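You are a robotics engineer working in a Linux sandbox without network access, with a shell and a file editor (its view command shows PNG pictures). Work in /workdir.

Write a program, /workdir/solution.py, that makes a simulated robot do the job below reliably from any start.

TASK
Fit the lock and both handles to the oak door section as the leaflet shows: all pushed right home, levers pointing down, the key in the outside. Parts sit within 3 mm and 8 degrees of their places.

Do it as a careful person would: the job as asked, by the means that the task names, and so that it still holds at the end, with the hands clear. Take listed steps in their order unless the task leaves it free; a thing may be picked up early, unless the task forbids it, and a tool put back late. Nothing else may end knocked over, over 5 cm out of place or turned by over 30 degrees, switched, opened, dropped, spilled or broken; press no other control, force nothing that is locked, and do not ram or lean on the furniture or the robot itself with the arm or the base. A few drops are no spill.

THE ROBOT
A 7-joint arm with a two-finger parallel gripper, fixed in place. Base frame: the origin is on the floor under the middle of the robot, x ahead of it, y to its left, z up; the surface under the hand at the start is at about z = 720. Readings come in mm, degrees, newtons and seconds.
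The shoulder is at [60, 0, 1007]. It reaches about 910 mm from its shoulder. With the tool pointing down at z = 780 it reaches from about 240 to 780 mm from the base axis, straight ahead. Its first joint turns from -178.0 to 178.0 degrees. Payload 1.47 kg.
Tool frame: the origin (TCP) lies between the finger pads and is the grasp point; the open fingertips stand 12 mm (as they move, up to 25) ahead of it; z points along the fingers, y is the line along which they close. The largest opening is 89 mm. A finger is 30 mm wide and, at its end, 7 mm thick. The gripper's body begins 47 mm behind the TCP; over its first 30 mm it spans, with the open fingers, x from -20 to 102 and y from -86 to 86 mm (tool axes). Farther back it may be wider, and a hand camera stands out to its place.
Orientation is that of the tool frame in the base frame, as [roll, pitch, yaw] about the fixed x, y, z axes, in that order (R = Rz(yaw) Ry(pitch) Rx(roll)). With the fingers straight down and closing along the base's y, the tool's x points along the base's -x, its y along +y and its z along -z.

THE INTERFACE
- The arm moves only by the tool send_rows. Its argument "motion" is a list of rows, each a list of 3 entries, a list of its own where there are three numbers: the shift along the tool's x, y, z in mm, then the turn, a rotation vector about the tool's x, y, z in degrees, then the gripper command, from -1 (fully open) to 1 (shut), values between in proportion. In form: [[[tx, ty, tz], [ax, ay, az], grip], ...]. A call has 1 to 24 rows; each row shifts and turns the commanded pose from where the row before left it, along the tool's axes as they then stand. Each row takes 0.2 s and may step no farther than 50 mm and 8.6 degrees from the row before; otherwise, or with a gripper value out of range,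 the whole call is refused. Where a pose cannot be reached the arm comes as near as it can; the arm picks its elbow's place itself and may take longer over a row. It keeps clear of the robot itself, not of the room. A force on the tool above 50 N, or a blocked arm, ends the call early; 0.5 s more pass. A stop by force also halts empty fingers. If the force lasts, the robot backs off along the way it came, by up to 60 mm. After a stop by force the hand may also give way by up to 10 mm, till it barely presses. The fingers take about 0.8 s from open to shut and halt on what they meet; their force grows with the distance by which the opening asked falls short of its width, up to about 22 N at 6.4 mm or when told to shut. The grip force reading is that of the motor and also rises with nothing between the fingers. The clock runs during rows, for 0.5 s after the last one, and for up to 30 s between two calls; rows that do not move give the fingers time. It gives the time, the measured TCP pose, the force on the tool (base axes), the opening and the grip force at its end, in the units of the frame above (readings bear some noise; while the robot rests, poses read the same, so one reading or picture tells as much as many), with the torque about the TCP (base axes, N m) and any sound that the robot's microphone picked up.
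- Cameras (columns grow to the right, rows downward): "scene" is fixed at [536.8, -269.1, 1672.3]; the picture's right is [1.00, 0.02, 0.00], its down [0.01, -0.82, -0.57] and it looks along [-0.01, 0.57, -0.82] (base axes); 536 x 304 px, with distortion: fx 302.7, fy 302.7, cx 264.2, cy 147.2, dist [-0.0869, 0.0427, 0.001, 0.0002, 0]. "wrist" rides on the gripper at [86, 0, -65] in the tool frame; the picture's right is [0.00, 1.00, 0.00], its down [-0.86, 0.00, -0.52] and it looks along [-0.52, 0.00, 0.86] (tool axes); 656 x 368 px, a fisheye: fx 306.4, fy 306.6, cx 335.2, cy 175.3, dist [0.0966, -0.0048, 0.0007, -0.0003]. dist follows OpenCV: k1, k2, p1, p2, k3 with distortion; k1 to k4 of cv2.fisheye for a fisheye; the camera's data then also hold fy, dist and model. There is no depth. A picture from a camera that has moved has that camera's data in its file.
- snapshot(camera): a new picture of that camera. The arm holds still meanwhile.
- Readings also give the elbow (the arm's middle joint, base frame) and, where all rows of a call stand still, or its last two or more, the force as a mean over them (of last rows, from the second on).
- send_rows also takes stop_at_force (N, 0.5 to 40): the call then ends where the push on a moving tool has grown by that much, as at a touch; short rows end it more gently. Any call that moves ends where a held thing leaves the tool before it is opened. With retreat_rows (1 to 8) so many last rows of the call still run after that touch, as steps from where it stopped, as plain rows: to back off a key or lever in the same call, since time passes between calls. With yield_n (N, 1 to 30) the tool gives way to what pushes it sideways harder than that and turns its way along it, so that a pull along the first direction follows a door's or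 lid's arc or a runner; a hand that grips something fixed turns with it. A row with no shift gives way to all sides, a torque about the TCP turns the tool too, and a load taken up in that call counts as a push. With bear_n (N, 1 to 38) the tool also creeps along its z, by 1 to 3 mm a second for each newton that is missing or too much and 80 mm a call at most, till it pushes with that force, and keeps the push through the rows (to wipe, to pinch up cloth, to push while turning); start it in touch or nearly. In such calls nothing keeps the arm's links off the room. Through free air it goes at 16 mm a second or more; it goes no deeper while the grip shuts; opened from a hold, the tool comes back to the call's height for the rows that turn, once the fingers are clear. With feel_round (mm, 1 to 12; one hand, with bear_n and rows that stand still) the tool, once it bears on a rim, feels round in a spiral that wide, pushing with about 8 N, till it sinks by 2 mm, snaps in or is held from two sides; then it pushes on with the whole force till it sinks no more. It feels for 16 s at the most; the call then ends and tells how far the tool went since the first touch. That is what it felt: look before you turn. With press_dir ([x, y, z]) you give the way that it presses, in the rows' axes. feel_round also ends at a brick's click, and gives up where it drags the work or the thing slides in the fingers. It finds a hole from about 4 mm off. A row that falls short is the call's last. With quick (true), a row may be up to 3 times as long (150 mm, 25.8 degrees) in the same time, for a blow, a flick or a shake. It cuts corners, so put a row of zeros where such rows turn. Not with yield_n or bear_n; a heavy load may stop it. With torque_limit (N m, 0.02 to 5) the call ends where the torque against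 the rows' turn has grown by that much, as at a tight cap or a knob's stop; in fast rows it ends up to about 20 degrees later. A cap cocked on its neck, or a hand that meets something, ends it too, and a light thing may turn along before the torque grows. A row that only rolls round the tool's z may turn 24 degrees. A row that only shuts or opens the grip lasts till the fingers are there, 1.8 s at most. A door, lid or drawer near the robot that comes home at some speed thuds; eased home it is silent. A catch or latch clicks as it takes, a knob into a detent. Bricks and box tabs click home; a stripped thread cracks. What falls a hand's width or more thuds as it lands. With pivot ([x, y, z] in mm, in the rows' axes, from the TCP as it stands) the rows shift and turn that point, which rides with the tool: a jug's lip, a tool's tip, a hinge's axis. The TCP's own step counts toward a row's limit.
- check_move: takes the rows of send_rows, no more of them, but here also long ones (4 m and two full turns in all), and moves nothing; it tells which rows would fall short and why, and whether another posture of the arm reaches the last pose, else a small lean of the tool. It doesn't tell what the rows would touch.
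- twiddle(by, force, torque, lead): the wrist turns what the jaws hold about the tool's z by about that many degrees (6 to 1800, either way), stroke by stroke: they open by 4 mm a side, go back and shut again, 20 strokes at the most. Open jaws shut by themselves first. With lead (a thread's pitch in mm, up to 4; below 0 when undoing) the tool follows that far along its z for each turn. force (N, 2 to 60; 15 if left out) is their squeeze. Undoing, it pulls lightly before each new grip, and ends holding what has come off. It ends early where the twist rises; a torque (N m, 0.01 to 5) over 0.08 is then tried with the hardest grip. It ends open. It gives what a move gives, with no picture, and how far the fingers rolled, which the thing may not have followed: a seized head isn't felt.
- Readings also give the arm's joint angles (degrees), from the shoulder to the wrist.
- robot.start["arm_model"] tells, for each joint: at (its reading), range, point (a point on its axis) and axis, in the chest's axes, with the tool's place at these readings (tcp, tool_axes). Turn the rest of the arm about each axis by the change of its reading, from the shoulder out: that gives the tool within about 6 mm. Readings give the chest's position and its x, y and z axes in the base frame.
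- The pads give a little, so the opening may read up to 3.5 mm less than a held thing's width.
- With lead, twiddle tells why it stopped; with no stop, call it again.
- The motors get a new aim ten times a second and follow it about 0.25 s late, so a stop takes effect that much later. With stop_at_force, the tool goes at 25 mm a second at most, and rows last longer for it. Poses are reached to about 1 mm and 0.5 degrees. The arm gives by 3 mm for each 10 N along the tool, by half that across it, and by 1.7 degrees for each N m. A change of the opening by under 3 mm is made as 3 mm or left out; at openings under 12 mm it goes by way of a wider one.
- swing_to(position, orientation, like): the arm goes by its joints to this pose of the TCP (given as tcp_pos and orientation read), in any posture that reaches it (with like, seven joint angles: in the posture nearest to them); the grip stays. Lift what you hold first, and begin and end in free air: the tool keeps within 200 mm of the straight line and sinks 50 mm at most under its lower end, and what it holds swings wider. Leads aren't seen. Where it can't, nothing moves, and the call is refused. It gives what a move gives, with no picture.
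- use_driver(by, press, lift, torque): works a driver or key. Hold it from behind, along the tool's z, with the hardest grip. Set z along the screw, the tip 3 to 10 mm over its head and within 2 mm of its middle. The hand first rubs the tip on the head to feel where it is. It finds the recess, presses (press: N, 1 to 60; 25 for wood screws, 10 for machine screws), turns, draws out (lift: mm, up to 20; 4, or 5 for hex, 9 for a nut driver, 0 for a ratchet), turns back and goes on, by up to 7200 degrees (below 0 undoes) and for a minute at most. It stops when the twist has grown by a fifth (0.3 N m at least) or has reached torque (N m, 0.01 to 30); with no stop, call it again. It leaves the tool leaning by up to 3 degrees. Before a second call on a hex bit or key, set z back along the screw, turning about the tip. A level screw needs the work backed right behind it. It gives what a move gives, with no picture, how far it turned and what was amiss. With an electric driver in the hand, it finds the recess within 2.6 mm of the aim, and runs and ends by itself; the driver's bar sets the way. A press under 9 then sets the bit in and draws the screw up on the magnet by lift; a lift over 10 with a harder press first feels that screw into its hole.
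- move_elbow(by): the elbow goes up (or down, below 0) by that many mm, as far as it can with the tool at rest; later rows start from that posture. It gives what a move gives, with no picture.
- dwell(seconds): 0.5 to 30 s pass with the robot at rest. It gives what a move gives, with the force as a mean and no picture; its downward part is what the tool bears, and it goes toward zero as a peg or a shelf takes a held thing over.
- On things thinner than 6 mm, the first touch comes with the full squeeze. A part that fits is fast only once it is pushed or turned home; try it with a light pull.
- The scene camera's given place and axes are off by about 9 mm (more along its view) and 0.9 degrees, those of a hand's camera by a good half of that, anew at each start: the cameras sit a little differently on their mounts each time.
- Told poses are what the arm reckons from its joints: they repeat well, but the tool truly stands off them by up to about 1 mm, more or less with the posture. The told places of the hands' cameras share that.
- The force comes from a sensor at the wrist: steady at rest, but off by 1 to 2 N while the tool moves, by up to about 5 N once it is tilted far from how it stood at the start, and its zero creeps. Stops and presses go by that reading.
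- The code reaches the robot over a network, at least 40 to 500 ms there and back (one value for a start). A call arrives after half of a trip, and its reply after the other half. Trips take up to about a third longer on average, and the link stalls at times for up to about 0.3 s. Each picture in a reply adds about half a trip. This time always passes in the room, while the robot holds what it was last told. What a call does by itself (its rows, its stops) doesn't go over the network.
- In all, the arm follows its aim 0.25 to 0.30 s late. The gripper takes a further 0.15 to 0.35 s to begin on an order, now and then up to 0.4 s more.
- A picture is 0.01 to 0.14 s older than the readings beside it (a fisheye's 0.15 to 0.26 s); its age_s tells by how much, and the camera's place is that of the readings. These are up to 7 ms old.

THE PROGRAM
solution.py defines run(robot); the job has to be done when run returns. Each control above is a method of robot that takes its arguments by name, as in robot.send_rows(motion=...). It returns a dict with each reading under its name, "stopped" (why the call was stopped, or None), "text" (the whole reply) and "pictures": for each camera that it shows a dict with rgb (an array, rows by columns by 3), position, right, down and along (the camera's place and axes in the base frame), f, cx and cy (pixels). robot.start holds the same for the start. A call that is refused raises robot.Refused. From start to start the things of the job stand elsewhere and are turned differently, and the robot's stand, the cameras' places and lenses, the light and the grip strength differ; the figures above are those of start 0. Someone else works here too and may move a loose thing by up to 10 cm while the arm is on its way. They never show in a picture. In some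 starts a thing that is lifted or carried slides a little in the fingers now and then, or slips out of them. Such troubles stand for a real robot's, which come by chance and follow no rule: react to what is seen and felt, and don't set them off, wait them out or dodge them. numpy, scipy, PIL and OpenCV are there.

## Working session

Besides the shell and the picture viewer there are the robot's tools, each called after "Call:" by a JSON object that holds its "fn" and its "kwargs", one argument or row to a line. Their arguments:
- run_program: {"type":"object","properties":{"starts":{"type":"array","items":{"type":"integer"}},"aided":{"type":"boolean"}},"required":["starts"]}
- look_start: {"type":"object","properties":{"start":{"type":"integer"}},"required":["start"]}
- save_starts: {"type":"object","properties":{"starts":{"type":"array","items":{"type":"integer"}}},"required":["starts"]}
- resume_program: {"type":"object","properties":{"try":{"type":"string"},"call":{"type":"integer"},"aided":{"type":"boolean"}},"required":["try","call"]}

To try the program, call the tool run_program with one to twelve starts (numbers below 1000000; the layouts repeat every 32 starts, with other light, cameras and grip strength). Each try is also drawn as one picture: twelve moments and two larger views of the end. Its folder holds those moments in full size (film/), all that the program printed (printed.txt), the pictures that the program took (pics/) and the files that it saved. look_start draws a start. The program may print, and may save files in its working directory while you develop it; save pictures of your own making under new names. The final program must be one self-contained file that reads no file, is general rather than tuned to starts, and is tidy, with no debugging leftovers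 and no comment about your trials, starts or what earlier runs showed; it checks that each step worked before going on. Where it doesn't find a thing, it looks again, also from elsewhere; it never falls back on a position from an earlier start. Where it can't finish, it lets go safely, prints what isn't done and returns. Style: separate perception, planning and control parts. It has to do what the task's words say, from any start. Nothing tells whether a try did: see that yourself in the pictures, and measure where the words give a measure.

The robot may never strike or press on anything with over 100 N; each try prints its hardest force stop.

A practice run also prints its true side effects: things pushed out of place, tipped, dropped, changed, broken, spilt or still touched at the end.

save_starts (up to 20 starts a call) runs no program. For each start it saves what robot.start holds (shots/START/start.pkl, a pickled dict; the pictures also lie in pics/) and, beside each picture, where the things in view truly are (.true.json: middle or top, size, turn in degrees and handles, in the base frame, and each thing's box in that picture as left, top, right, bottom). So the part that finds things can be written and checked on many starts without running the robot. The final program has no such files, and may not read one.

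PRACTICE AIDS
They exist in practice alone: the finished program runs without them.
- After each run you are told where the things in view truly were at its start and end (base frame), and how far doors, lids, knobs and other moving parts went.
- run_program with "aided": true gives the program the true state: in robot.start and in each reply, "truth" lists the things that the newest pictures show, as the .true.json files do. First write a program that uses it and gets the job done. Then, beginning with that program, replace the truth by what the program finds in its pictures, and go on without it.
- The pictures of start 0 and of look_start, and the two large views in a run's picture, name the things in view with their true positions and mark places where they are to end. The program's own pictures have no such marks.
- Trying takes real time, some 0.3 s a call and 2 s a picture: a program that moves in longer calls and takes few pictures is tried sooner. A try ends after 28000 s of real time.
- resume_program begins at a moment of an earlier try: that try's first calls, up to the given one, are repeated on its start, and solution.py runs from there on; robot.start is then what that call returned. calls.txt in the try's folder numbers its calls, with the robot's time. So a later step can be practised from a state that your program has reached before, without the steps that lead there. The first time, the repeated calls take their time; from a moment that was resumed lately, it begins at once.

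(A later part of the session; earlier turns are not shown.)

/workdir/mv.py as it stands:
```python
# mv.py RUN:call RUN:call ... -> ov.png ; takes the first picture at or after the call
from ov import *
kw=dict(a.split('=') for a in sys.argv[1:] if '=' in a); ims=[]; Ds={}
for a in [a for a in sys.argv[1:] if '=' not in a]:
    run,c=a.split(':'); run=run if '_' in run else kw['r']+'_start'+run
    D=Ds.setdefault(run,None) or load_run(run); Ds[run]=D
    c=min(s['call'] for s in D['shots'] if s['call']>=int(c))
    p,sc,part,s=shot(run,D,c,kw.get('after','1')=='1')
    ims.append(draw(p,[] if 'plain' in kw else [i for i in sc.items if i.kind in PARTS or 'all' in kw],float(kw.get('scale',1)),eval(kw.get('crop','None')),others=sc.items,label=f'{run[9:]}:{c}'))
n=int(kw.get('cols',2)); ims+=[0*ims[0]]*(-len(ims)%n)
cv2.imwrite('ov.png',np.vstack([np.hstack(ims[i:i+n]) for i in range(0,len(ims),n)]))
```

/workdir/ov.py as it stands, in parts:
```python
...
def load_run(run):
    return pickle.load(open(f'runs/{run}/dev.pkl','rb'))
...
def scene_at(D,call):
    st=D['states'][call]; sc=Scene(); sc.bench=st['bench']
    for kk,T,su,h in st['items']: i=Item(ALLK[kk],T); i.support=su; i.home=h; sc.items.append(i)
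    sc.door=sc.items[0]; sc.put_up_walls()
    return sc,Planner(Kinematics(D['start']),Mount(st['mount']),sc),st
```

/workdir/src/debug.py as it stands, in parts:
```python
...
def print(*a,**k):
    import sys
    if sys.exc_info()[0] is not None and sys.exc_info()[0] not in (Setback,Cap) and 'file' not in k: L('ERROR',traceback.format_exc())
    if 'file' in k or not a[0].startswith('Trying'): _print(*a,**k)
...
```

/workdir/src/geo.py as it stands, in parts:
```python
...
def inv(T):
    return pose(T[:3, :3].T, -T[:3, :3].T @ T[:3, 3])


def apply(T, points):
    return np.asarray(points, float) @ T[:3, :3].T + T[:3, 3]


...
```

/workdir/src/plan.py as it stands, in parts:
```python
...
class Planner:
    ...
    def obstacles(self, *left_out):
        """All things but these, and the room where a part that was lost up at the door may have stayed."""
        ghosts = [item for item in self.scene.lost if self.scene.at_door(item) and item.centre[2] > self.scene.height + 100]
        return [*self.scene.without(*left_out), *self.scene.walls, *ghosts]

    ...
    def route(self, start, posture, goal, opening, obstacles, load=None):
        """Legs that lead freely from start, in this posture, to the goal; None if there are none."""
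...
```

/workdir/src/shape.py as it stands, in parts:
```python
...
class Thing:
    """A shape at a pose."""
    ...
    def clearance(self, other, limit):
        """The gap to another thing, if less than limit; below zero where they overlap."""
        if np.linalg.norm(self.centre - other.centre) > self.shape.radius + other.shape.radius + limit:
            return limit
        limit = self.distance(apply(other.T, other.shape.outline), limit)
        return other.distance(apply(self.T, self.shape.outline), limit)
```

View /workdir/ov.png

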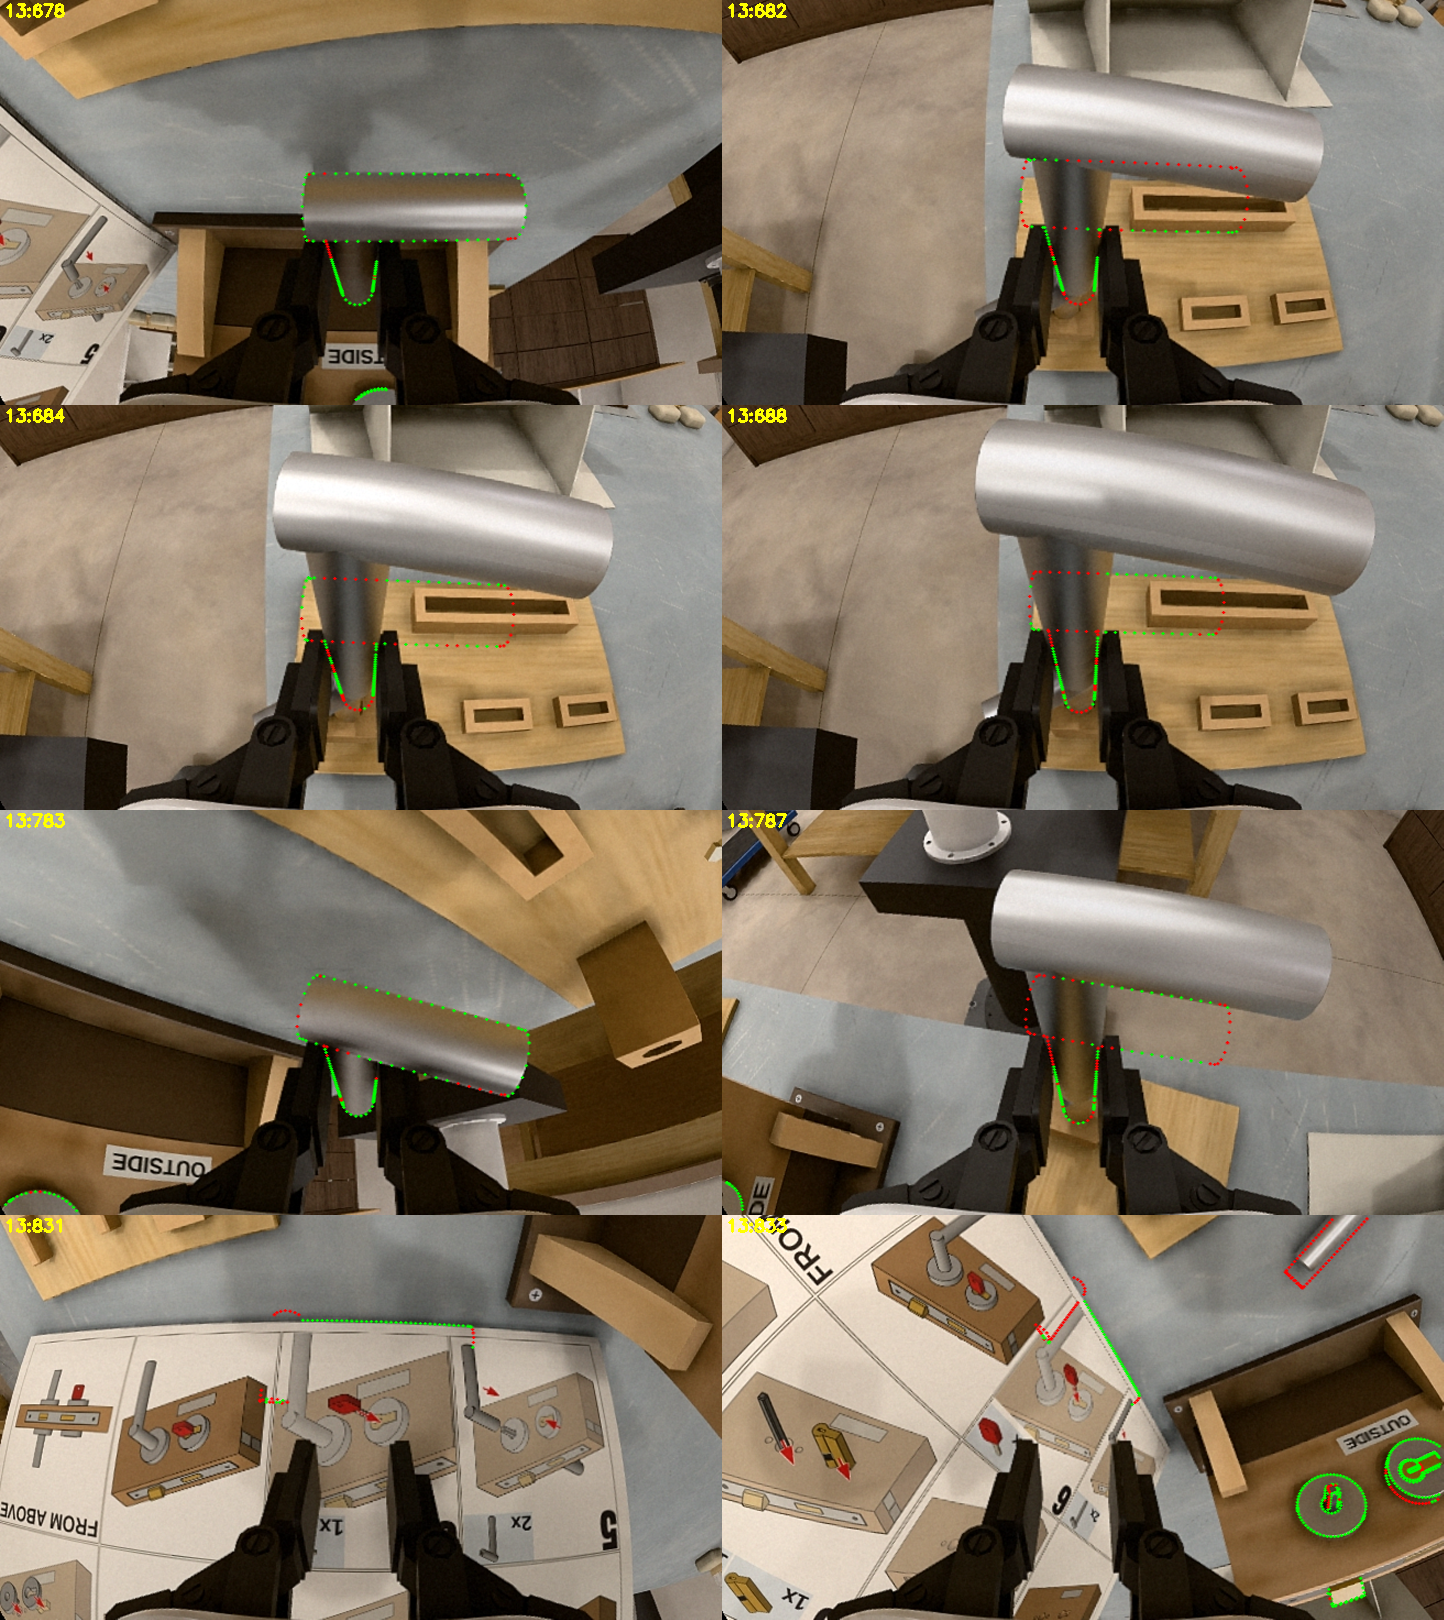

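```bash
cd /workdir && sed -n 678,683p runs/047_start13/calls.txt | cut -c1-300; grep -c "slipped" runs/047_start*/log.txt | tr '\n' ' '; echo; grep -c "SLID" runs/047_start*/log.txt | tr '\n' ' '; echo; cat > t69.py <<'E'
from ov import *
run=sys.argv[1]; a,b=map(int,sys.argv[2:4])
D=load_run(run); S={s['call']:s for s in D['shots']}; s0,s1=S[a],S[b]
sc,pl,st=scene_at(D,max(k for k in D['states'] if k<a))
for i,(kk,T,su,h) in zip(sc.items,s1['state']['items']): i.T=T
k,held=s1['held']; part=sc.items[k]; obs=pl.obstacles(part)
legs=pl.route(s0['T'],s0['q'],s1['T'],s0['width'],obs,(part.shape,held))
for T in [s0['T']]+legs[0].poses:
    it=Thing(part.shape,T@held); o=apply(it.T,part.shape.outline)
    print(apply(inv(sc.foot),T[:3,3]).round(),'base',T[:3,3].round(),'tip',apply(it.T,(0,-46.6,-114.5)).round(),'low',round(o[:,2].min()-sc.height),{x.kind.name[:6]:round(g) for x in obs if hasattr(x,'kind') and (g:=it.clearance(x,40))<40},'body',round(it.clearance(pl.body,200)))
E
python3 t69.py 047_start13 678 682
```

```text
678 1273.7 s snapshot
679 1280.5 s send_rows
680 1285.9 s send_rows
681 1289.5 s send_rows
682 1289.6 s snapshot
683 1291.1 s send_rows
runs/047_start13/log.txt:0 runs/047_start15/log.txt:0 runs/047_start22/log.txt:0 runs/047_start23/log.txt:1 runs/047_start24/log.txt:0 runs/047_start25/log.txt:1 runs/047_start26/log.txt:0 runs/047_start27/log.txt:0 runs/047_start28/log.txt:0 runs/047_start29/log.txt:6 runs/047_start30/log.txt:0 runs/047_start31/log.txt:0 
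runs/047_start13/log.txt:11 runs/047_start15/log.txt:1 runs/047_start22/log.txt:2 runs/047_start23/log.txt:4 runs/047_start24/log.txt:2 runs/047_start25/log.txt:0 runs/047_start26/log.txt:0 runs/047_start27/log.txt:1 runs/047_start28/log.txt:0 runs/047_start29/log.txt:28 runs/047_start30/log.txt:1 runs/047_start31/log.txt:0 
[ -22. -162.   76.] base [ 548. -168.  797.] tip [549. -84. 775.] low 45 {'door': 35, 'cylind': 37} body 200
[ -22. -162.   84.] base [ 548. -168.  805.] tip [549. -84. 783.] low 53 {} body 200
[ -22. -162.   92.] base [ 548. -168.  813.] tip [549. -84. 791.] low 61 {} body 200
[ -22. -162.  100.] base [ 548. -168.  821.] tip [549. -84. 800.] low 69 {} body 200
[ -22. -162.  113.] base [ 548. -168.  833.] tip [549. -84. 812.] low 82 {} body 200
[ -22. -162.  125.] base [ 548. -168.  845.] tip [549. -84. 824.] low 94 {} body 200
[ -22. -162.  149.] base [ 548. -168.  870.] tip [549. -84. 848.] low 118 {'lever': 29} body 200
[ -22. -162.  173.] base [ 548. -168.  894.] tip [549. -84. 872.] low 142 {'lever': 29} body 200
[ -22. -162.  197.] base [ 548. -168.  918.] tip [549. -84. 896.] low 166 {'lever': 30} body 200
[ -22. -162.  221.] base [ 548. -168.  942.] tip [549. -84. 921.] low 190 {} body 200
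[ -22. -162.  246.] base [ 548. -168.  966.] tip [549. -84. 945.] low 215 {} body 200
[ -22. -162.  270.] base [ 548. -168.  991.] tip [549. -84. 969.] low 239 {} body 200
[ -21. -151.  271.] base [ 550. -157.  992.] tip [546. -73. 972.] low 238 {} body 200
[ -20. -140.  273.] base [ 551. -146.  994.] tip [542. -62. 974.] low 237 {} body 200
[ -19. -129.  275.] base [ 551. -135.  995.] tip [539. -51. 976.] low 237 {} body 200
[ -19. -117.  276.] base [ 552. -124.  997.] tip [535. -41. 978.] low 236 {} body 200
[ -18. -106.  278.] base [ 552. -112.  998.] tip [531. -30. 979.] low 236 {} body 200
[-19. -95. 279.] base [ 552. -102. 1000.] tip [527. -21. 980.] low 235 {} body 200
[-19. -85. 281.] base [ 551.  -91. 1001.] tip [523. -11. 981.] low 235 {} body 200
[-20. -74. 282.] base [ 551.  -80. 1002.] tip [519.  -2. 982.] low 236 {} body 200
[-20. -63. 283.] base [ 550.  -69. 1004.] tip [515.   7. 982.] low 236 {} body 200
[-22. -53. 284.] base [ 549.  -59. 1005.] tip [510.  16. 982.] low 236 {} body 200
[-23. -42. 286.] base [ 547.  -48. 1006.] tip [506.  24. 982.] low 237 {} body 200
[-25. -32. 287.] base [ 546.  -38. 1007.] tip [502.  32. 982.] low 238 {} body 200
[-26. -22. 288.] base [ 544.  -28. 1008.] tip [498.  40. 981.] low 239 {} body 200
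[-28. -12. 289.] base [ 542.  -18. 1009.] tip [494.  48. 980.] low 240 {} body 200
[-31.  -2. 290.] base [ 540.   -8. 1010.] tip [490.  56. 979.] low 241 {} body 200
[-33.   8. 291.] base [ 537.    2. 1011.] tip [486.  63. 978.] low 243 {} body 200
[-36.  18. 291.] base [ 535.   12. 1012.] tip [482.  70. 976.] low 244 {} body 200
[-39.  27. 292.] base [ 532.   21. 1012.] tip [478.  77. 974.] low 245 {} body 200
[-42.  36. 292.] base [ 529.   30. 1013.] tip [474.  84. 972.] low 243 {} body 200
[-45.  45. 293.] base [ 526.   39. 1013.] tip [471.  91. 970.] low 241 {} body 200
[-48.  54. 293.] base [ 522.   48. 1014.] tip [467.  97. 968.] low 239 {} body 200
[-52.  63. 294.] base [ 519.   57. 1014.] tip [464. 104. 966.] low 237 {} body 200
[-56.  71. 294.] base [ 515.   65. 1014.] tip [461. 110. 963.] low 235 {} body 200
[-60.  80. 294.] base [ 511.   74. 1014.] tip [458. 116. 961.] low 232 {} body 200
[-64.  88. 294.] base [ 507.   82. 1014.] tip [455. 123. 958.] low 230 {} body 200
[-68.  96. 294.] base [ 503.   90. 1014.] tip [452. 129. 955.] low 228 {} body 200
[-73. 103. 294.] base [ 498.   98. 1014.] tip [449. 135. 953.] low 225 {} body 200
[-77. 111. 293.] base [ 494.  105. 1014.] tip [447. 140. 950.] low 222 {} body 200
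[-82. 118. 293.] base [ 489.  112. 1013.] tip [444. 146. 947.] low 220 {} body 200
[-87. 125. 292.] base [ 484.  120. 1012.] tip [441. 152. 944.] low 217 {} body 200
[-92. 132. 291.] base [ 479.  126. 1012.] tip [439. 157. 941.] low 215 {} body 200
[-97. 139. 291.] base [ 474.  133. 1011.] tip [437. 163. 938.] low 212 {} body 200
[-102.  145.  290.] base [ 469.  140. 1010.] tip [434. 168. 935.] low 210 {} body 200
[-108.  152.  289.] base [ 463.  146. 1009.] tip [432. 173. 933.] low 208 {} body 200
[-113.  158.  287.] base [ 458.  152. 1008.] tip [430. 178. 930.] low 205 {} body 200
[-119.  164.  286.] base [ 452.  158. 1006.] tip [428. 183. 927.] low 203 {} body 200
[-124.  169.  285.] base [ 447.  163. 1005.] tip [426. 188. 924.] low 201 {} body 200
[-130.  175.  283.] base [ 441.  169. 1003.] tip [424. 193. 922.] low 198 {} body 200
[-136.  180.  281.] base [ 435.  174. 1001.] tip [422. 198. 919.] low 196 {} body 200
[-142.  185.  279.] base [ 429.  179. 1000.] tip [420. 202. 917.] low 194 {} body 200
[-148.  189.  277.] base [423. 183. 997.] tip [417. 207. 914.] low 192 {} body 200
[-154.  194.  275.] base [417. 188. 995.] tip [415. 211. 912.] low 190 {} body 200
[-160.  198.  273.] base [411. 192. 993.] tip [413. 215. 909.] low 188 {} body 200
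[-166.  202.  270.] base [405. 196. 991.] tip [411. 219. 907.] low 186 {} body 200
[-166.  202.  249.] base [405. 196. 969.] tip [411. 219. 886.] low 165 {} body 200
[-166.  202.  227.] base [405. 196. 948.] tip [411. 219. 864.] low 143 {} body 200
[-166.  202.  217.] base [405. 196. 937.] tip [411. 219. 853.] low 132 {} body 200
[-166.  202.  206.] base [405. 196. 926.] tip [411. 219. 843.] low 122 {} body 200
[-166.  202.  199.] base [405. 196. 919.] tip [411. 219. 835.] low 115 {} body 200
[-166.  202.  191.] base [405. 196. 912.] tip [411. 219. 828.] low 107 {} body 200
[-166.  202.  184.] base [405. 196. 904.] tip [411. 219. 821.] low 100 {'lock b': 35} body 200
```

```bash
cd /workdir && sed -n '1,2p;120,141p;251,254p' runs/047_start13/log.txt | grep -v "  reg " | cut -c1-250; python3 mv.py r=047 13:334 13:336 13:338 13:342 13:345 13:348 13:352 13:356 13:359 cols=3 scale=0.9 after=0
```

```text
[30]  found cyli leaf leaf keyh cyli spin key lock leve leve keyh rose 128s
[39] survey door [570.6  -6.2 910.5] 0.78 cyli 0.71 leaf 0.69 leaf 0.68 keyh 0.69 cyli 0.73 spin 0.68 key 0.77 lock 0.42 leve 0.49 leve 0.42 keyh 0.51 rose 0.53 143s
[320]   press 10 moved [-0.3 -7.8  0.5] left [-0.1 -3.2 -0.5]
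[330]  inspect 4 keyhol1 0.60 0.1(-1.1) cylind0 0.65 -0.2(1.1) spindl0 0.60 -0.5(0.3) PROUD [] LOST [] 2s
[330] == keyhole plate at [-109. -205.   25.] clock 628 cpu 237 wall 1404
[339]  review 3 cylind 0.71 d0.9/0 key 0.78 d0.4/1 lever 0.42 d0.1/0 keyhol 0.48 d0.8/9 3s
[339] SETBACK what was taken for a keyhole plate is another part
[339] == rose at [-235.  165.   25.] clock 646 cpu 242 wall 1427
[348]  review 3 lever 0.16 d0.5/3 GONE rose 0.58 d1.3/3 2s
[348] == search ['lever'] ['lever', 'keyhole plate']
[361]  review 9 rose 0.60 d0.0/0 lock b 0.62 d1.8/1 3s
[361]  found lever 0.40 [-126. -248.   98.] up[0.5 0.1 0.9] e125 keyhol 0.63 [-43. 206.  35.] up[-0. -0.  1.] e2 3s
[361]  inspect 4 keyhol1 0.62 0.1(-1.1) cylind0 0.64 -0.3(1.1) spindl0 0.59 -0.5(0.3) PROUD [] LOST [] 2s
[361] SETBACK something is not where it was
[361] == keyhole plate at [-43. 206.  35.] clock 696 cpu 254 wall 1492
[368]  review 3 lock b 0.65 d1.0/0 keyhol 0.54 d2.3/3 1s
[613] == lever at [-204. -214.    9.] clock 1150 cpu 324 wall 2056
[623]  review 3 lever 0.53 d0.6/0 2s
[623]  plan st[ -69. -193.    9.] c13.3 take 15/44 0.9 leave 15/-71 0.9 sh0 2s
[628]  confirm 0.41 [-0.1  0.2  0.  -0.  -0.1  0. ] err [ 0.3 -1.1  0.8]
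```

View /workdir/ov.png

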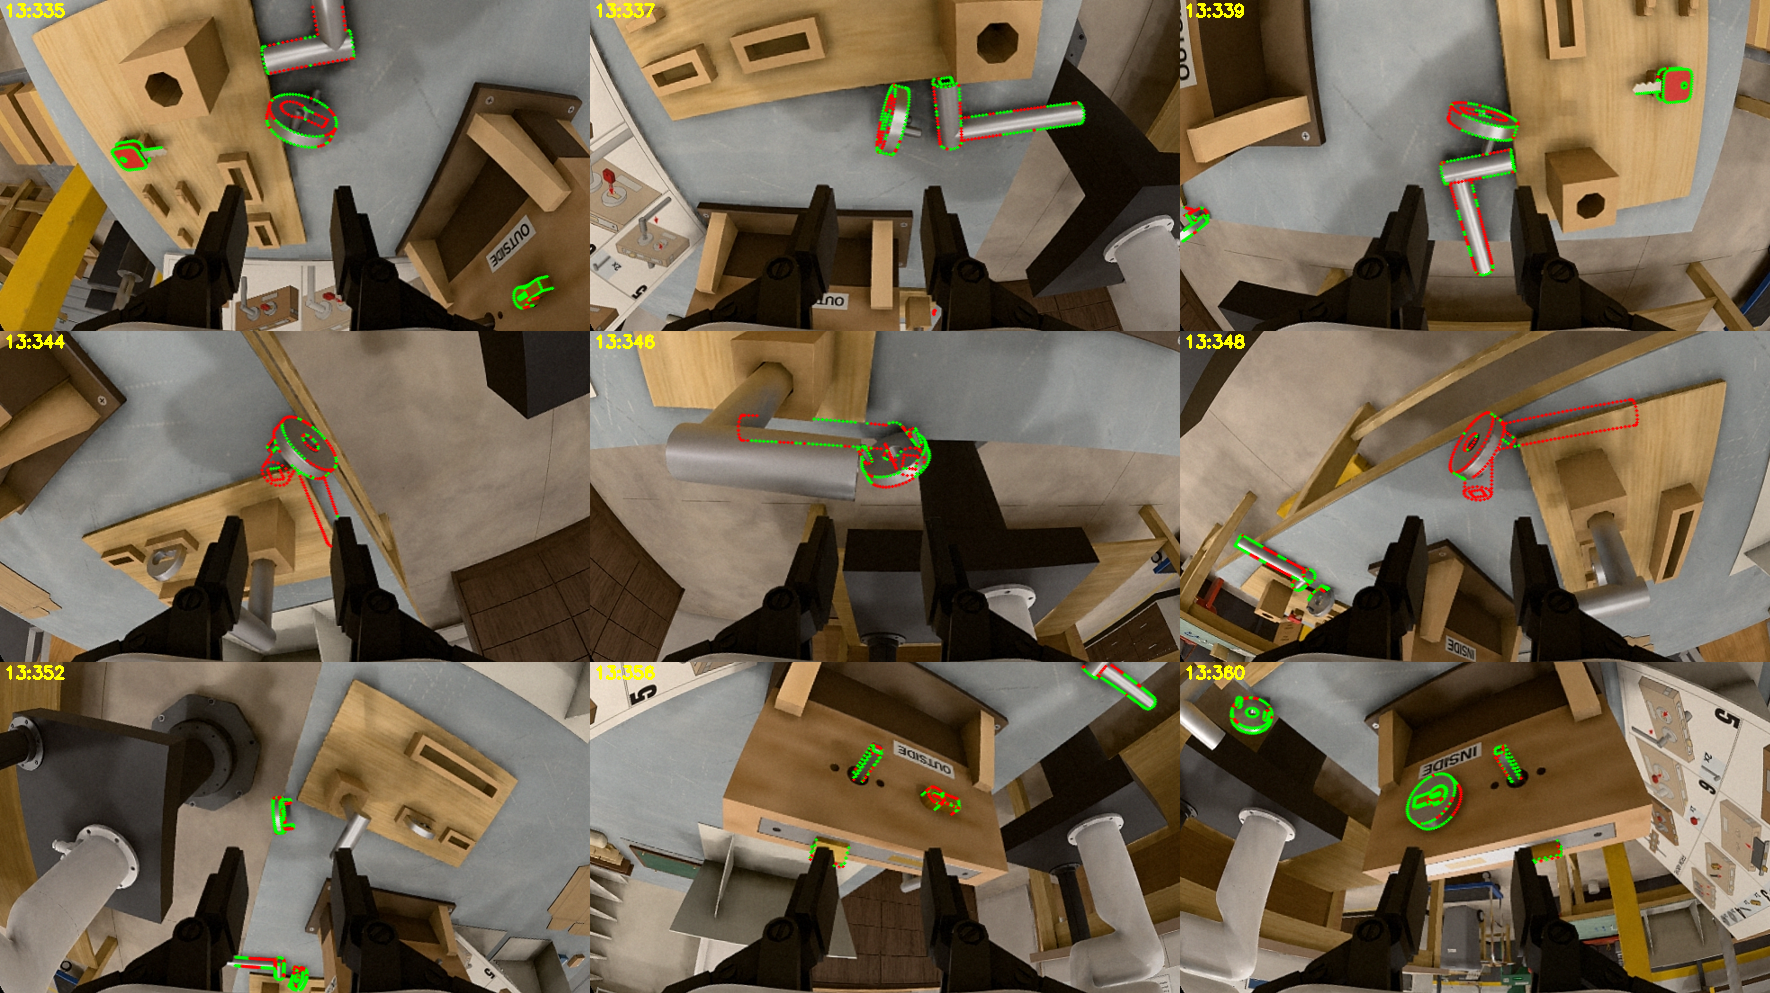

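```bash
cd /workdir && grep -h END runs/047_*/log.txt | cut -c1-60 | tr '\n' ';'; echo; sed -n 358,434p runs/047_start29/log.txt | grep -v "  reg " | cut -c1-150
```

```text
[1108] END clock 2840 cpu 1240 wall 4472;[1057] END clock 1780 cpu 264 wall 2700;[1252] END clock 2237 cpu 359 wall 3249;[1033] END clock 2017 cpu 335 wall 2925;[1006] END clock 1971 cpu 310 wall 2905;[874] END clock 1908 cpu 396 wall 2887;[254] END clock 654 cpu 223 wall 1378;[934] END clock 1663 cpu 280 wall 2612;[881] END clock 1627 cpu 382 wall 2735;[1840] END clock 4210 cpu 2309 wall 6630;[922] END clock 1771 cpu 339 wall 2827;[243] END clock 663 cpu 2506 wall 4261;
[811] == lever at [-181. -109.    9.] clock 1728 cpu 302 wall 2444
[820]  review 3 lever 0.46 d0.8/1 3s
[820]  plan st[-126. -269.  123.] c9.7 take 0/-93 0.3 leave 90/-3 0.0 sh0 3s
[825]  review 2  0s
[830]  confirm 0.41 [ 0.1 -0.   0.3  0.  -0.1  0.1] err [ 0.3 -0.7  0.5]
[832]  confirm 0.37 [ 0.   0.   0.2 -0.1 -0.   0.1] err [ 0.4 -1.   0.6]
[834]  confirm 0.38 [-0.1 -0.  -0.   0.3 -0.  -0.1] err [ 0.2 -0.8  0.4]
[837]  held 0.32 w18.7 [-0.1  0.5 -0.2 -0.1  0.1  0.6] err [-0.5 -0.3  0.5]  
[839]  held 0.47 w18.7 [-0.2  0.2 -0.2  0.  -0.1  0.2] err [-0.  -0.1  0.4]  
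[839]  picked F [ 0.2  0.3 -1.6]
[839]  carry st[-126. -269.  123.] c6.0 take - leave 90/93 0.1 sh0
[844]  held 0.48 w18.7 [-0.8 -0.   0.4 -0.4  2.8  1. ] err [2.3 0.6 0.6] SLID 
[844]   aim [ 0.5 -0.5 -0.2] [0.  0.  0.1]
[846]  held 0.50 w18.7 [ 0.2  0.1 -0.6 -0.3 -4.4 -0.5] err [-1.6 -0.2 -0.5] SLID 
[846]   aim [ 0.4 -0.4 -0.4] [-0.  0. -0.]
[848]   lead 51.0 -> 56.8 F [-1.6  0.7 -0.2] off [ 0.4 -0.4 -0.4]
[850]  held 0.47 w18.7 [-0.1 -0.   0.1  0.1  0.1  0.1] err [-0.8  0.1 -0.2]  
[852]   lead 47.5 -> 56.9 F [-1.4  0.6 -0.3] off [-0.3 -0.6 -0.4]
[854]  held 0.48 w18.7 [-0.   0.   0.   0.   0.1  0. ] err [-1.4  0.5 -0.7]  
[856]   lead 47.1 -> 56.5 F [-1.3  0.6 -0.4] off [ 1.  -0.2 -0.4]
[858]  held 0.47 w18.7 [-0.  0.  0.  0.  0.  0.] err [-1.  -0.2 -0.3]  
[860]   lead 46.5 -> 56.7 F [-1.4  0.7 -0.5] off [ 0.6 -1.  -0.4]
[862]  held 0.48 w18.7 [-0.2 -0.   0.1  0.   0.1  0.4] err [-1.2 -0.4 -0.5]  
[864]   lead 47.2 -> 56.9 F [-1.6  0.8 -0.1] off [ 0.2  0.3 -0.4]
[866]  held 0.50 w18.7 [ 0.1  0.  -0.1 -0.  -0.1 -0.3] err [-1.3  0.4 -0.4]  
[868]   lead 47.4 -> 57.0 F [-1.5  0.4 -0.4] off [ 0.4 -0.4 -0.4]
[870]  held 0.49 w18.7 [ 0.1  0.  -0.  -0.  -0.  -0.2] err [-1.6  0.4 -0.4]  
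[871]   lead 59.3 -> 58.4 F [-1.6  0.6 -1.9] off [ 0.4 -0.4 -0.4]
[872]   lead 47.3 -> 56.6 F [-1.6  0.4 -0. ] off [ 0.4 -0.4 -0.4]
[874]  held 0.48 w18.7 [ 0.   0.  -0.  -0.  -0.  -0.1] err [-1.8  0.1 -0.5]  
[876]   lead 47.1 -> 55.5 F [-2.1  0.9 -1.5] off [-1.  -0.8 -0.4]
[878]  held 0.46 w18.7 [-0.1  0.  -0.  -0.  -0.1 -0. ] err [-1.5  0.4 -0.3]  
[879]   lead 58.5 -> 59.4 F [-1.6  0.5 -1.6] off [-1.4 -0.4 -0.4]
[880]   lead 46.5 -> 57.0 F [-1.5  0.4 -0. ] off [-1.4 -0.4 -0.4]
[882]  held 0.48 w18.7 [-0.   0.   0.  -0.   0.1  0. ] err [-1.2  0.2 -0.5]  
[885]  held 0.44 w18.7 [ 0.1  0.   0.2 -0.   0.  -0.2] err [-1.2  0.1  0. ]  
[885]   aim [-0.1  0.1  0.2] [ 0.  0. -0.]
[887]  held 0.49 w18.7 [-0.1 -0.   0.   0.  -0.1  0. ] err [-1.3 -0.2  0.5]  
[887]   aim [-0.1 -0.1  0.2] [ 0.  0. -0.]
[889]   lead 51.0 -> 56.1 F [-1.3  0.2 -0. ] off [-0.1 -0.1  0.2]
[891]  held 0.47 w18.7 [ 0.  -0.  -0.   0.   0.1  0.1] err [-1.3 -0.1  0.1]  
[893]   lead 47.4 -> 56.6 F [-1.6  0.3 -0.1] off [-0.8 -0.3  0.2]
[895]  held 0.46 w18.7 [-0.  -0.   0.  -0.   0.2 -0. ] err [-1.6  0.3  0.5]  
[897]   lead 46.4 -> 56.6 F [-1.4  0.1 -0.2] off [0.6 0.1 0.2]
[898]   lead 59.1 -> 58.2 F [-1.3  0.2 -2.1] off [0.6 0.1 0.2]
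[899]  held 0.50 w18.7 [ 0.1 -0.  -0.2  0.  -0.1  0. ] err [-1.   0.1 -0. ]  
[901]   lead 46.2 -> 56.1 F [-1.6  0.5 -0.5] off [ 0.1 -0.7  0.2]
[903]  held 0.47 w18.7 [ 0.  0.  0. -0. -0.  0.] err [-1.5  0.2  0.2]  
[905]   lead 46.4 -> 56.3 F [-1.5  0.6 -0. ] off [-0.3  0.6  0.2]
[907]  held 0.48 w18.7 [ 0.1  0.  -0.  -0.  -0.1 -0.2] err [-2.1 -0.4 -0.7]  
[909]   lead 46.4 -> 56.1 F [-1.3  0.4 -0.2] off [-0.1 -0.1  0.2]
[911]  held 0.50 w18.7 [ 0.  0.  0. -0. -0.  0.] err [-1.9 -0.2 -0.4]  
[913]   lead 46.6 -> 55.9 F [-1.4  0.7 -0.2] off [-0.1 -0.1  0.2]
[915]  held 0.49 w18.7 [-0.  -0.   0.   0.  -0.   0.1] err [-1.4  0.  -0.3]  
[917]   lead 45.7 -> 54.6 F [-1.7  0.8 -1.9] off [-1.4 -0.5  0.2]
[918]   lead 57.1 -> 58.3 F [-1.2  0.4 -1.9] off [-1.4 -0.5  0.2]
[919]  held 0.46 w18.7 [-0.1 -0.   0.   0.   0.1  0.1] err [-1.7  0.1  0. ]  
[921]   lead 46.3 -> 56.5 F [-1.1  0.3 -0.1] off [1.2 0.3 0.2]
[923]  held 0.49 w18.7 [ 0.  -0.   0.   0.   0.   0.1] err [-1.6  0.6 -0.5]  
[924] SETBACK the lever does not go in
[925]  held 0.46 w18.7 [ 0.   0.1  0.1 -0.  -0.1 -0.3] err [-1.3 -0.6 -0.1]  
[925]  parking st[-167.  388.    9.] c1.0 take - leave 2/94 1.0 sh0 0s
[929]  held 0.40 w18.7 [ 0.5 -0.2  0.   0.6  1.6  0.1] err [-0.3 -0.  -0.4] SLID 
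[929]   aim [ 0. -0.  0.] [0. 0. 0.]
[930]   lead 5.0 -> 5.9 F [-0.2  0.2 -1.3] off [ 0. -0.  0.]
[931]  held 0.34 w18.7 [ 0.2 -0.   0.   0.  -0.  -0.4] err [ 0.4 -0.5  0.2]  
[931]   aim [-0. -0.  0.] [ 0. -0.  0.]
[933]   lead -6.0 -> 1.1 F [ 0.4  0.4 -0. ] off [-0. -0.  0.]
[946]  inspect 4 keyhol1 0.53 -0.4(-0.4) lock0 0.61 -0.1(0.3) rose1 0.58 0.0(0.3) cylind0 0.57 1.2(1.3) spindl0 0.51 -0.8(-0.9) keyhol0 0.50 -0.1(-0.0
```

```bash
cd /workdir && sed -n 435,600p runs/047_start29/log.txt | grep -v "  reg \|  aim\|anchor\|confirm" | cut -c1-130 | awk 'NR<=75'; python3 mv.py r=047 29:839 29:846 29:862 29:903 cols=2 scale=1.3 all=1
```

```text
[946] == lever at [-121.  213.    9.] clock 1988 cpu 323 wall 2748
[954]  review 3 lock b 0.63 d0.9/0 lever 0.41 d0.3/0 3s
[954]   tumbled lever 6 0.42 e0 6s
[954]  plan st[-184. -238.  124.] c7.2 take 38/146 1.1 leave 52/-34 0.0 sh0 2s
[961]  review 2  0s
[975]  held 0.51 w18.7 [ 0.1 -0.1  0.6  0.1  0.1  0.1] err [-2.4 -0.2  1. ]  
[977]  held 0.48 w18.7 [-0.  -0.1 -1.2  0.   0.   0.1] err [-1.3 -0.8  0.2]  
[977]  picked F [-1.  -1.  -1.3]
[977]  carry st[-184. -238.  124.] c1.4 take - leave 52/-35 0.1 sh0
[981]  held 0.40 w18.7 [-0.3  0.8 -1.3 -0.5  0.   0.1] err [0.7 0.1 0.8]  
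[983]  held 0.48 w18.7 [-0.1  0.1 -0.1 -0.  -0.   0. ] err [0.2 0.1 0.4]  
[987]   lead -1.5 -> 1.2 F [-2.9  0.5  0.2] off [ 0.4  0.3 -0.5]
[991] == lever at [-156. -229.   72.] clock 2117 cpu 339 wall 2871
[1000]  review 3 cylind 0.63 d0.8/0 key 0.71 d1.2/0 lever 0.52 d0.8/1 3s
[1000]  plan HOME0 c0.0 take 0/58 0.0 leave 0/-75 0.0 sh0 2s
[1011]  held 0.42 w18.7 [-0.1 -0.4  0.1 -0.1 -0.1  0.1] err [0.8 0.2 1.2]  
[1013]  held 0.49 w18.7 [-0.  -0.1  0.  -0.1 -0.   0. ] err [1.6 0.  1.3]  
[1013]  picked F [ 0.2  0.  -1.1]
[1013]  carry HOME0 c0.0 take - leave 0/-75 0.0 sh0
[1016]  held 0.47 w18.7 [ 0.  -0.   0.1 -0.  -0.  -0. ] err [ 0.1 -0.6  1.5]  
[1021]   touch 0.6 1.50 
[1025]  held 0.35 w18.7 [ 0.  -0.7 -2.6 -1.5 -1.3 -0.1] err [ 1.3 -3.   1.5] SLID 
[1026]    stop: row 4: the held thing left the tool; the commanded pose is now the measured one F [ 0.3 -0.2  3.3] []
[1026]   lead 28.0 -> 39.8 F [ 0.1 -0.4  3.3] off [-0.4 -0.2 -0.1]
[1029] SETBACK the lever slipped from the fingers
[1029] == search ['lever'] ['lever']
[1046]  review 7 cylind 0.60 d0.9/0 leafle 0.72 d2.2/1 key 0.68 d2.8/1 0s
[1046]  found lever 0.50 [  49. -119.   20.] up[-1.   0.2 -0.1] e1 11s
[1046]  inspect 4 keyhol1 0.54 -0.5(-0.4) lock0 0.63 -0.1(0.3) rose1 0.58 -0.0(0.3) cylind0 0.57 1.2(1.3) spindl0 0.52 -0.7(-0.9) 
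[1046] == lever at [  49. -119.   20.] clock 2219 cpu 362 wall 3005
[1053]  review 3 lever 0.49 d1.1/3 3s
[1053]  plan st[  5. 268. 123.] c10.6 take 15/70 1.1 leave 90/-154 0.0 sh0 6s
[1060]  review 2 lock b 0.63 d1.0/0 0s
[1074]  held 0.41 w18.7 [ 0.1  0.2 -0.1 -0.2  0.1 -0.3] err [-0.2 -0.4  0.2]  
[1076]  held 0.47 w18.7 [-0.3 -0.   0.1 -0.1  0.2  0.8] err [ 0.7 -0.6  0.5]  
[1076]  picked F [ 0.6  0.2 -1.5]
[1076]  carry st[  5. 268. 123.] c6.1 take - leave 91/138 0.0 sh0
[1076]  route None 2s q [ 24.8  44.7   2.1  78.4   0.9  71.8 -71.1]
[1076] SETBACK there is no free way
[1077]  held 0.47 w18.7 [ 0.  0. -0. -0.  0.  0.] err [ 0.7 -0.6  0.5]  
[1077]  parking st[-92. 164.   9.] c0.4 take - leave 1/-26 0.4 sh0 0s
[1081]  held 0.28 w18.7 [-1.2  0.1 -0.6  0.1  2.4 -0.6] err [-0.6  0.2  4. ] SLID 
[1082]   lead 5.0 -> 7.5 F [ 0.  -0.6 -1.2] off [0. 0. 0.]
[1083]  held 0.32 w18.7 [-1.6  0.1  0.9 -0.3 -1.8  5.6] err [ 0.2 -0.5  0.3] SLID 
[1085]   lead -6.0 -> 2.1 F [ 0.2 -0.6 -1.2] off [ 0. -0.  0.]
[1098]  inspect 4 keyhol1 0.53 -0.4(-0.4) lock0 0.63 -0.1(0.3) rose1 0.59 0.0(0.3) cylind0 0.57 1.2(1.3) spindl0 0.53 -0.8(-0.9) k
[1098] == lever at [-150.  330.   10.] clock 2353 cpu 380 wall 3113
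[1108]  review 3 lock b 0.60 d0.3/0 lever 0.45 d1.1/0 2s
[1108]   tumbled lever 3 0.45 e1 8s
[1108]  plan st[  2. 195. 123.] c7.3 take 38/92 1.2 leave 52/15 0.0 sh0 2s
[1113]  review 2  0s
[1125]  held 0.56 w18.7 [ 0.1 -0.4  0.5  0.4  0.1 -0.2] err [-2.1  1.4  0.9]  
[1127]  held 0.54 w18.7 [-0.1  0.7 -1.9 -0.5 -0.2 -0.2] err [-0.2  0.2  0.2]  
[1127]  picked F [-0.7 -1.9 -1.8]
[1127]  carry st[  2. 195. 123.] c1.4 take - leave 52/15 0.0 sh0
[1130]  held 0.59 w18.7 [-3.1  0.1 -0.9 -0.1  1.   4.1] err [-0.8  0.4  0.7] SLID 
[1132]  held 0.59 w18.7 [0.  0.  0.  0.  0.1 0. ] err [-0.1  0.3  0.5]  
[1136]   lead -1.5 -> 1.1 F [-0.3 -1.   0. ] off [-0.1 -0.6 -0. ]
[1140] == lever at [-15. 218.  72.] clock 2467 cpu 396 wall 3214
[1147]  review 3 lock b 0.57 d0.5/0 lever 0.56 d0.3/1 lever 0.48 d2.3/0 3s
[1147]   tumbled lever 10 0.38 e4 8s
[1147]  plan HOME0 c0.0 take 0/106 0.0 leave 0/-75 0.0 sh0 1s
[1158]  held 0.38 w18.7 [-0.1 -0.4 -0.1 -0.4 -0.1 -0. ] err [-0.9  1.5  1.3]  
[1160]  held 0.42 w18.7 [ 0.1  0.1  0.1  0.2 -0.  -0.1] err [-0.1  0.7  1.5]  
[1160]  picked F [ 0.4 -0.6 -1. ]
[1160]  carry HOME0 c0.0 take - leave 0/-75 0.0 sh0
[1164]  held 0.49 w18.7 [-0.1 -0.1  0.1 -0.  -0.   0. ] err [-0.4 -1.3  0.8]  
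[1170]   touch 0.6 1.60 
[1174]  held 0.34 w18.7 [-0.  -0.1  0.2 -0.  -1.4 -0. ] err [ 1.  -1.8  1.5] SLID 
[1176]  held 0.31 w18.7 [ 0.   0.  -0.   0.  -0.  -0.1] err [ 0.8 -1.3  1.3]  
[1179]  held 0.52 w18.7 [ 0.9 -2.6  3.5  1.   1.6 -0.4] err [ 0.2 -3.1  4.6] SLID 
[1181]   touch 0.6 0.00 
[1185]  held 0.33 w18.7 [ 0.3  0.7 -7.1 -0.4 -1.1 -0.2] err [ 1.9 -2.2  5.1] SLID 
[1187]  held 0.30 w18.7 [-0.1  0.2 -0.1  0.1 -0.   0.1] err [ 1.1 -1.5  4.9]  
[1190]  held 0.43 w18.7 [ 0.2 -0.4 -0.4 -0.8  0.6 -0.2] err [ 1.3 -2.5  4.8]  
```

View /workdir/ov.png

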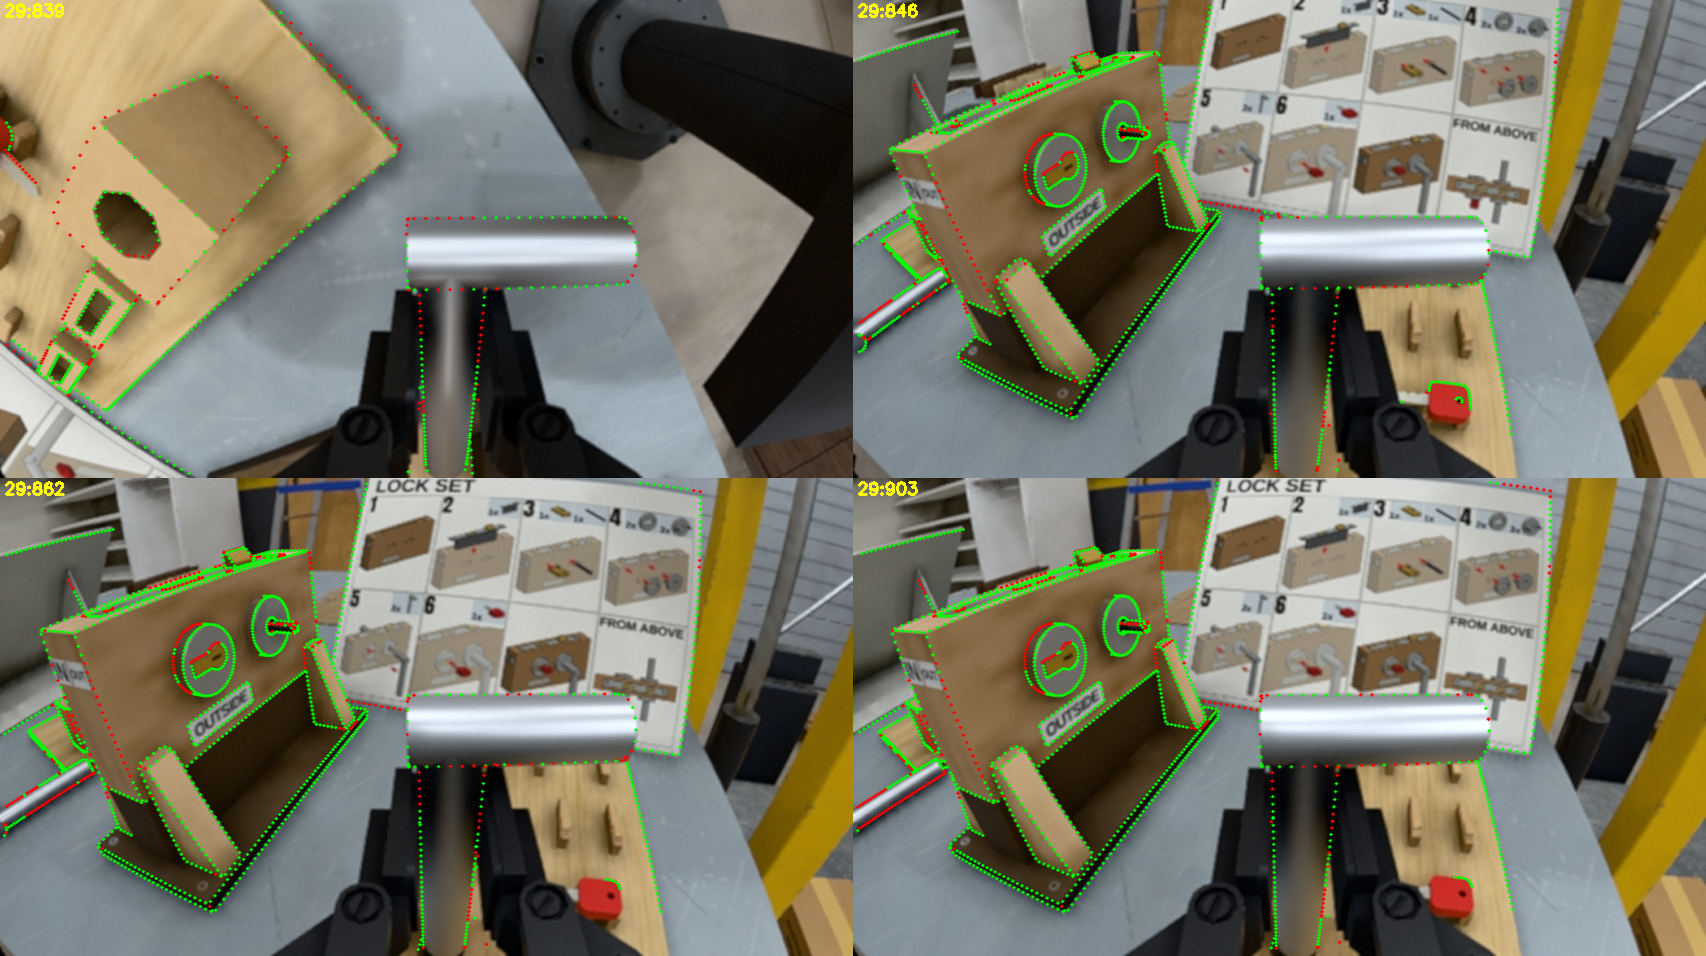

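```bash
cd /workdir && awk -F'[][]' '$2>=1185 && $2<=1400' runs/047_start29/log.txt | grep -v "  reg \|  aim\|anchor\|confirm" | cut -c1-120 | awk 'NR<=62'; python3 mv.py r=047 29:1160 29:1164 29:1174 29:1179 29:1185 29:1190 cols=3 scale=2 crop=190,60,490,368
```

```text
[1185]  held 0.33 w18.7 [ 0.3  0.7 -7.1 -0.4 -1.1 -0.2] err [ 1.9 -2.2  5.1] SLID 
[1187]  held 0.30 w18.7 [-0.1  0.2 -0.1  0.1 -0.   0.1] err [ 1.1 -1.5  4.9]  
[1190]  held 0.43 w18.7 [ 0.2 -0.4 -0.4 -0.8  0.6 -0.2] err [ 1.3 -2.5  4.8]  
[1192]   touch 0.6 0.10 
[1196]  held 0.30 w18.7 [ 0.1  0.  -0.1 -0.   0.  -0. ] err [ 1.  -2.9  4.3]  
[1198]  held 0.33 w18.7 [-0.1 -0.1  0.1 -0.   0.   0.1] err [ 1.1 -2.3  4.5]  
[1201]   lead 15.0 -> 14.9 F [-0.4 -0.4 -1.2] off [0.2 0.  4.3]
[1206]   touch 2 2.20 
[1209]   press 10 moved [ 0.1 11.6  0.9] left [-0.1  6.3 -0.2]
[1212]   touch 1.5 0.20 
[1216]  push lever 10
[1224]   slide stop 9.3 short F [-0.6 -1.7 -0.2]
[1225]   press 10 moved [-0.4  7.1  4.3] left [ 0.4  3.3 -2.5]
[1235]  inspect 4 keyhol1 0.52 -0.4(-0.4) lock0 0.62 -0.1(0.3) lever0 0.53 -0.8(1.5) rose1 0.58 0.0(0.3) cylind0 0.58 1.
[1235]  push spindle 10
[1242]   press 10 moved [ -0.  -15.7  -0.8] left [0.3 0.6 0.6]
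[1253]  inspect 4 keyhol1 0.52 -0.5(-0.4) lock0 0.63 -0.2(0.3) lever0 0.44 -8.8(-6.3) rose1 0.53 -0.2(0.3) cylind0 0.60 
[1253]  push lever 10
[1261]   slide stop 8.6 short F [-0.4 -1.8 -0.6]
[1262]   press 10 moved [-0.1 13.1  5.2] left [ 0.2  3.1 -1.7]
[1272]  inspect 4 keyhol1 0.55 -0.3(0.3) lock0 0.62 -0.2(0.3) lever0 0.53 -0.5(0.8) rose1 0.53 -0.4(-0.4) cylind0 0.61 1
[1272] == lever at [-151.  151.    9.] clock 2740 cpu 433 wall 3556
[1280]  review 3 lever 0.41 d0.3/0 2s
[1280]   tumbled lever 3 0.41 e1 5s
[1280]  plan st[-149. -270.  122.] c7.2 take 38/-26 1.2 leave 52/-154 0.0 sh0 2s
[1287]  review 2  0s
[1300]  held 0.39 w18.7 [ 0.   0.5  1.   0.1  0.5 -0.3] err [ 3.  -1.2  1.9]  
[1302]  held 0.45 w18.7 [ 0.3 -0.6 -2.2  0.1 -0.6 -0.3] err [ 0.3 -0.5  1.2]  
[1302]  picked F [ 0.2 -0.1 -1.6]
[1302]  carry st[-149. -270.  122.] c1.4 take - leave 52/-153 0.0 sh0
[1306]  held 0.49 w18.7 [ 3.6  0.2 -1.  -0.2  0.3 -4.2] err [ 1.9  0.1 -0.4] SLID 
[1308]  held 0.52 w18.7 [ 0.1  0.1 -0.  -0.   0.3 -0.1] err [ 2.2  0.2 -0.3]  
[1310]   lead 51.0 -> 57.2 F [-0.  -0.1 -0.1] off [0.1 0.1 0.4]
[1311]   lead 59.7 -> 58.9 F [ 0.1 -0.1 -2.2] off [0.1 0.1 0.4]
[1312]  held 0.48 w18.7 [ 0.   0.  -0.   0.   0.1 -0. ] err [1.8 0.4 0. ]  
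[1314]   lead 46.9 -> 56.7 F [-0.  -0.7 -0.5] off [-0.6  0.2  0.4]
[1316]  held 0.50 w18.7 [ 0.1  0.  -0.   0.   1.2 -0.1] err [ 2.7 -1.   0.2] SLID 
[1318]   lead 47.2 -> 56.9 F [ 0.3 -0.  -0.3] off [-0.6 -0.4  0.4]
[1320]  held 0.53 w18.7 [ 0.1 -0.  -0.  -0.3  0.5 -0.2] err [ 3.9 -0.2 -0.5] SLID 
[1322]   lead 47.3 -> 57.2 F [ 0.1 -0.3 -0.2] off [ 0.7 -0.7  0.4]
[1324]  held 0.51 w18.7 [ 0.   0.  -0.1 -0.2 -0.1 -0. ] err [ 3.6  0.3 -0.6]  
[1326]   lead 47.4 -> 57.4 F [-0.1 -0.1 -0.2] off [-0.1 -1.2  0.4]
[1328]  held 0.52 w18.7 [ 0.1 -0.  -0.1 -0.7  0.1 -0.4] err [3.8 1.2 0.7] SLID 
[1330]   lead 47.5 -> 57.6 F [ 0.1 -0.1 -0.3] off [0.2 0.2 0.4]
[1332]  held 0.48 w18.7 [ 0.1  0.  -0.1 -0.1  0.1 -0.1] err [4.3 1.  0.4]  
[1334]   lead 48.5 -> 57.9 F [ 0.  -0.  -0.6] off [ 0.1 -0.5  0.4]
[1336]  held 0.44 w18.7 [-0.   0.  -0.  -0.1  0.  -0. ] err [3.2 0.7 0.4]  
[1338]   lead 48.3 -> 57.9 F [-0.5 -0.1 -0.4] off [ 0.1 -0.5  0.4]
[1339]   lead 60.4 -> 59.5 F [-0.2 -0.2 -2.2] off [ 0.1 -0.5  0.4]
[1340]  held 0.51 w18.7 [ 0.  -0.   0.1  0.   1.1 -0. ] err [ 4.8  0.6 -0.2] SLID 
[1342]   lead 47.5 -> 57.6 F [ 0.  -0.  -0.4] off [-1.3 -0.2  0.4]
[1344]  held 0.46 w18.7 [-0.1  0.  -0.1 -0.1  0.2  0.1] err [5.2 0.4 0.3]  
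[1347]  held 0.38 w18.7 [-0.   0.  -0.1 -0.1  0.1  0. ] err [ 4.7  0.3 -0. ]  
[1349]  held 0.45 w18.7 [-0.   0.  -0.1 -0.1  0.4  0. ] err [ 5.5  0.1 -0.1]  
[1351]   lead 51.0 -> 57.9 F [ 0.1  0.1 -0.3] off [-0.1  0.3  0.3]
[1353]  held 0.49 w18.7 [-0.   0.  -0.1 -0.   0.2  0. ] err [ 6.   0.9 -0.1]  
[1355]   lead 48.1 -> 58.1 F [-0.1 -0.1 -0.2] off [-0.8  0.5  0.3]
[1357]  held 0.53 w18.7 [ 0.   0.  -0.  -0.   0.3 -0. ] err [6.3 0.9 0.2]  
[1359]   lead 48.4 -> 57.9 F [ 0.  -0.  -0.5] off [0.6 0.2 0.3]
[1361]  held 0.48 w18.7 [ 0.1  0.   0.  -0.   0.2 -0. ] err [ 6.2  0.7 -0.5]  
[1363]   lead 48.7 -> 58.1 F [ 0.  -0.1 -0.3] off [-0.2 -0.3  0.3]
[1365]  held 0.53 w18.7 [ 0.2 -0.  -0.2 -0.5  0.1 -0.2] err [5.7 0.9 0.1] SLID 
```

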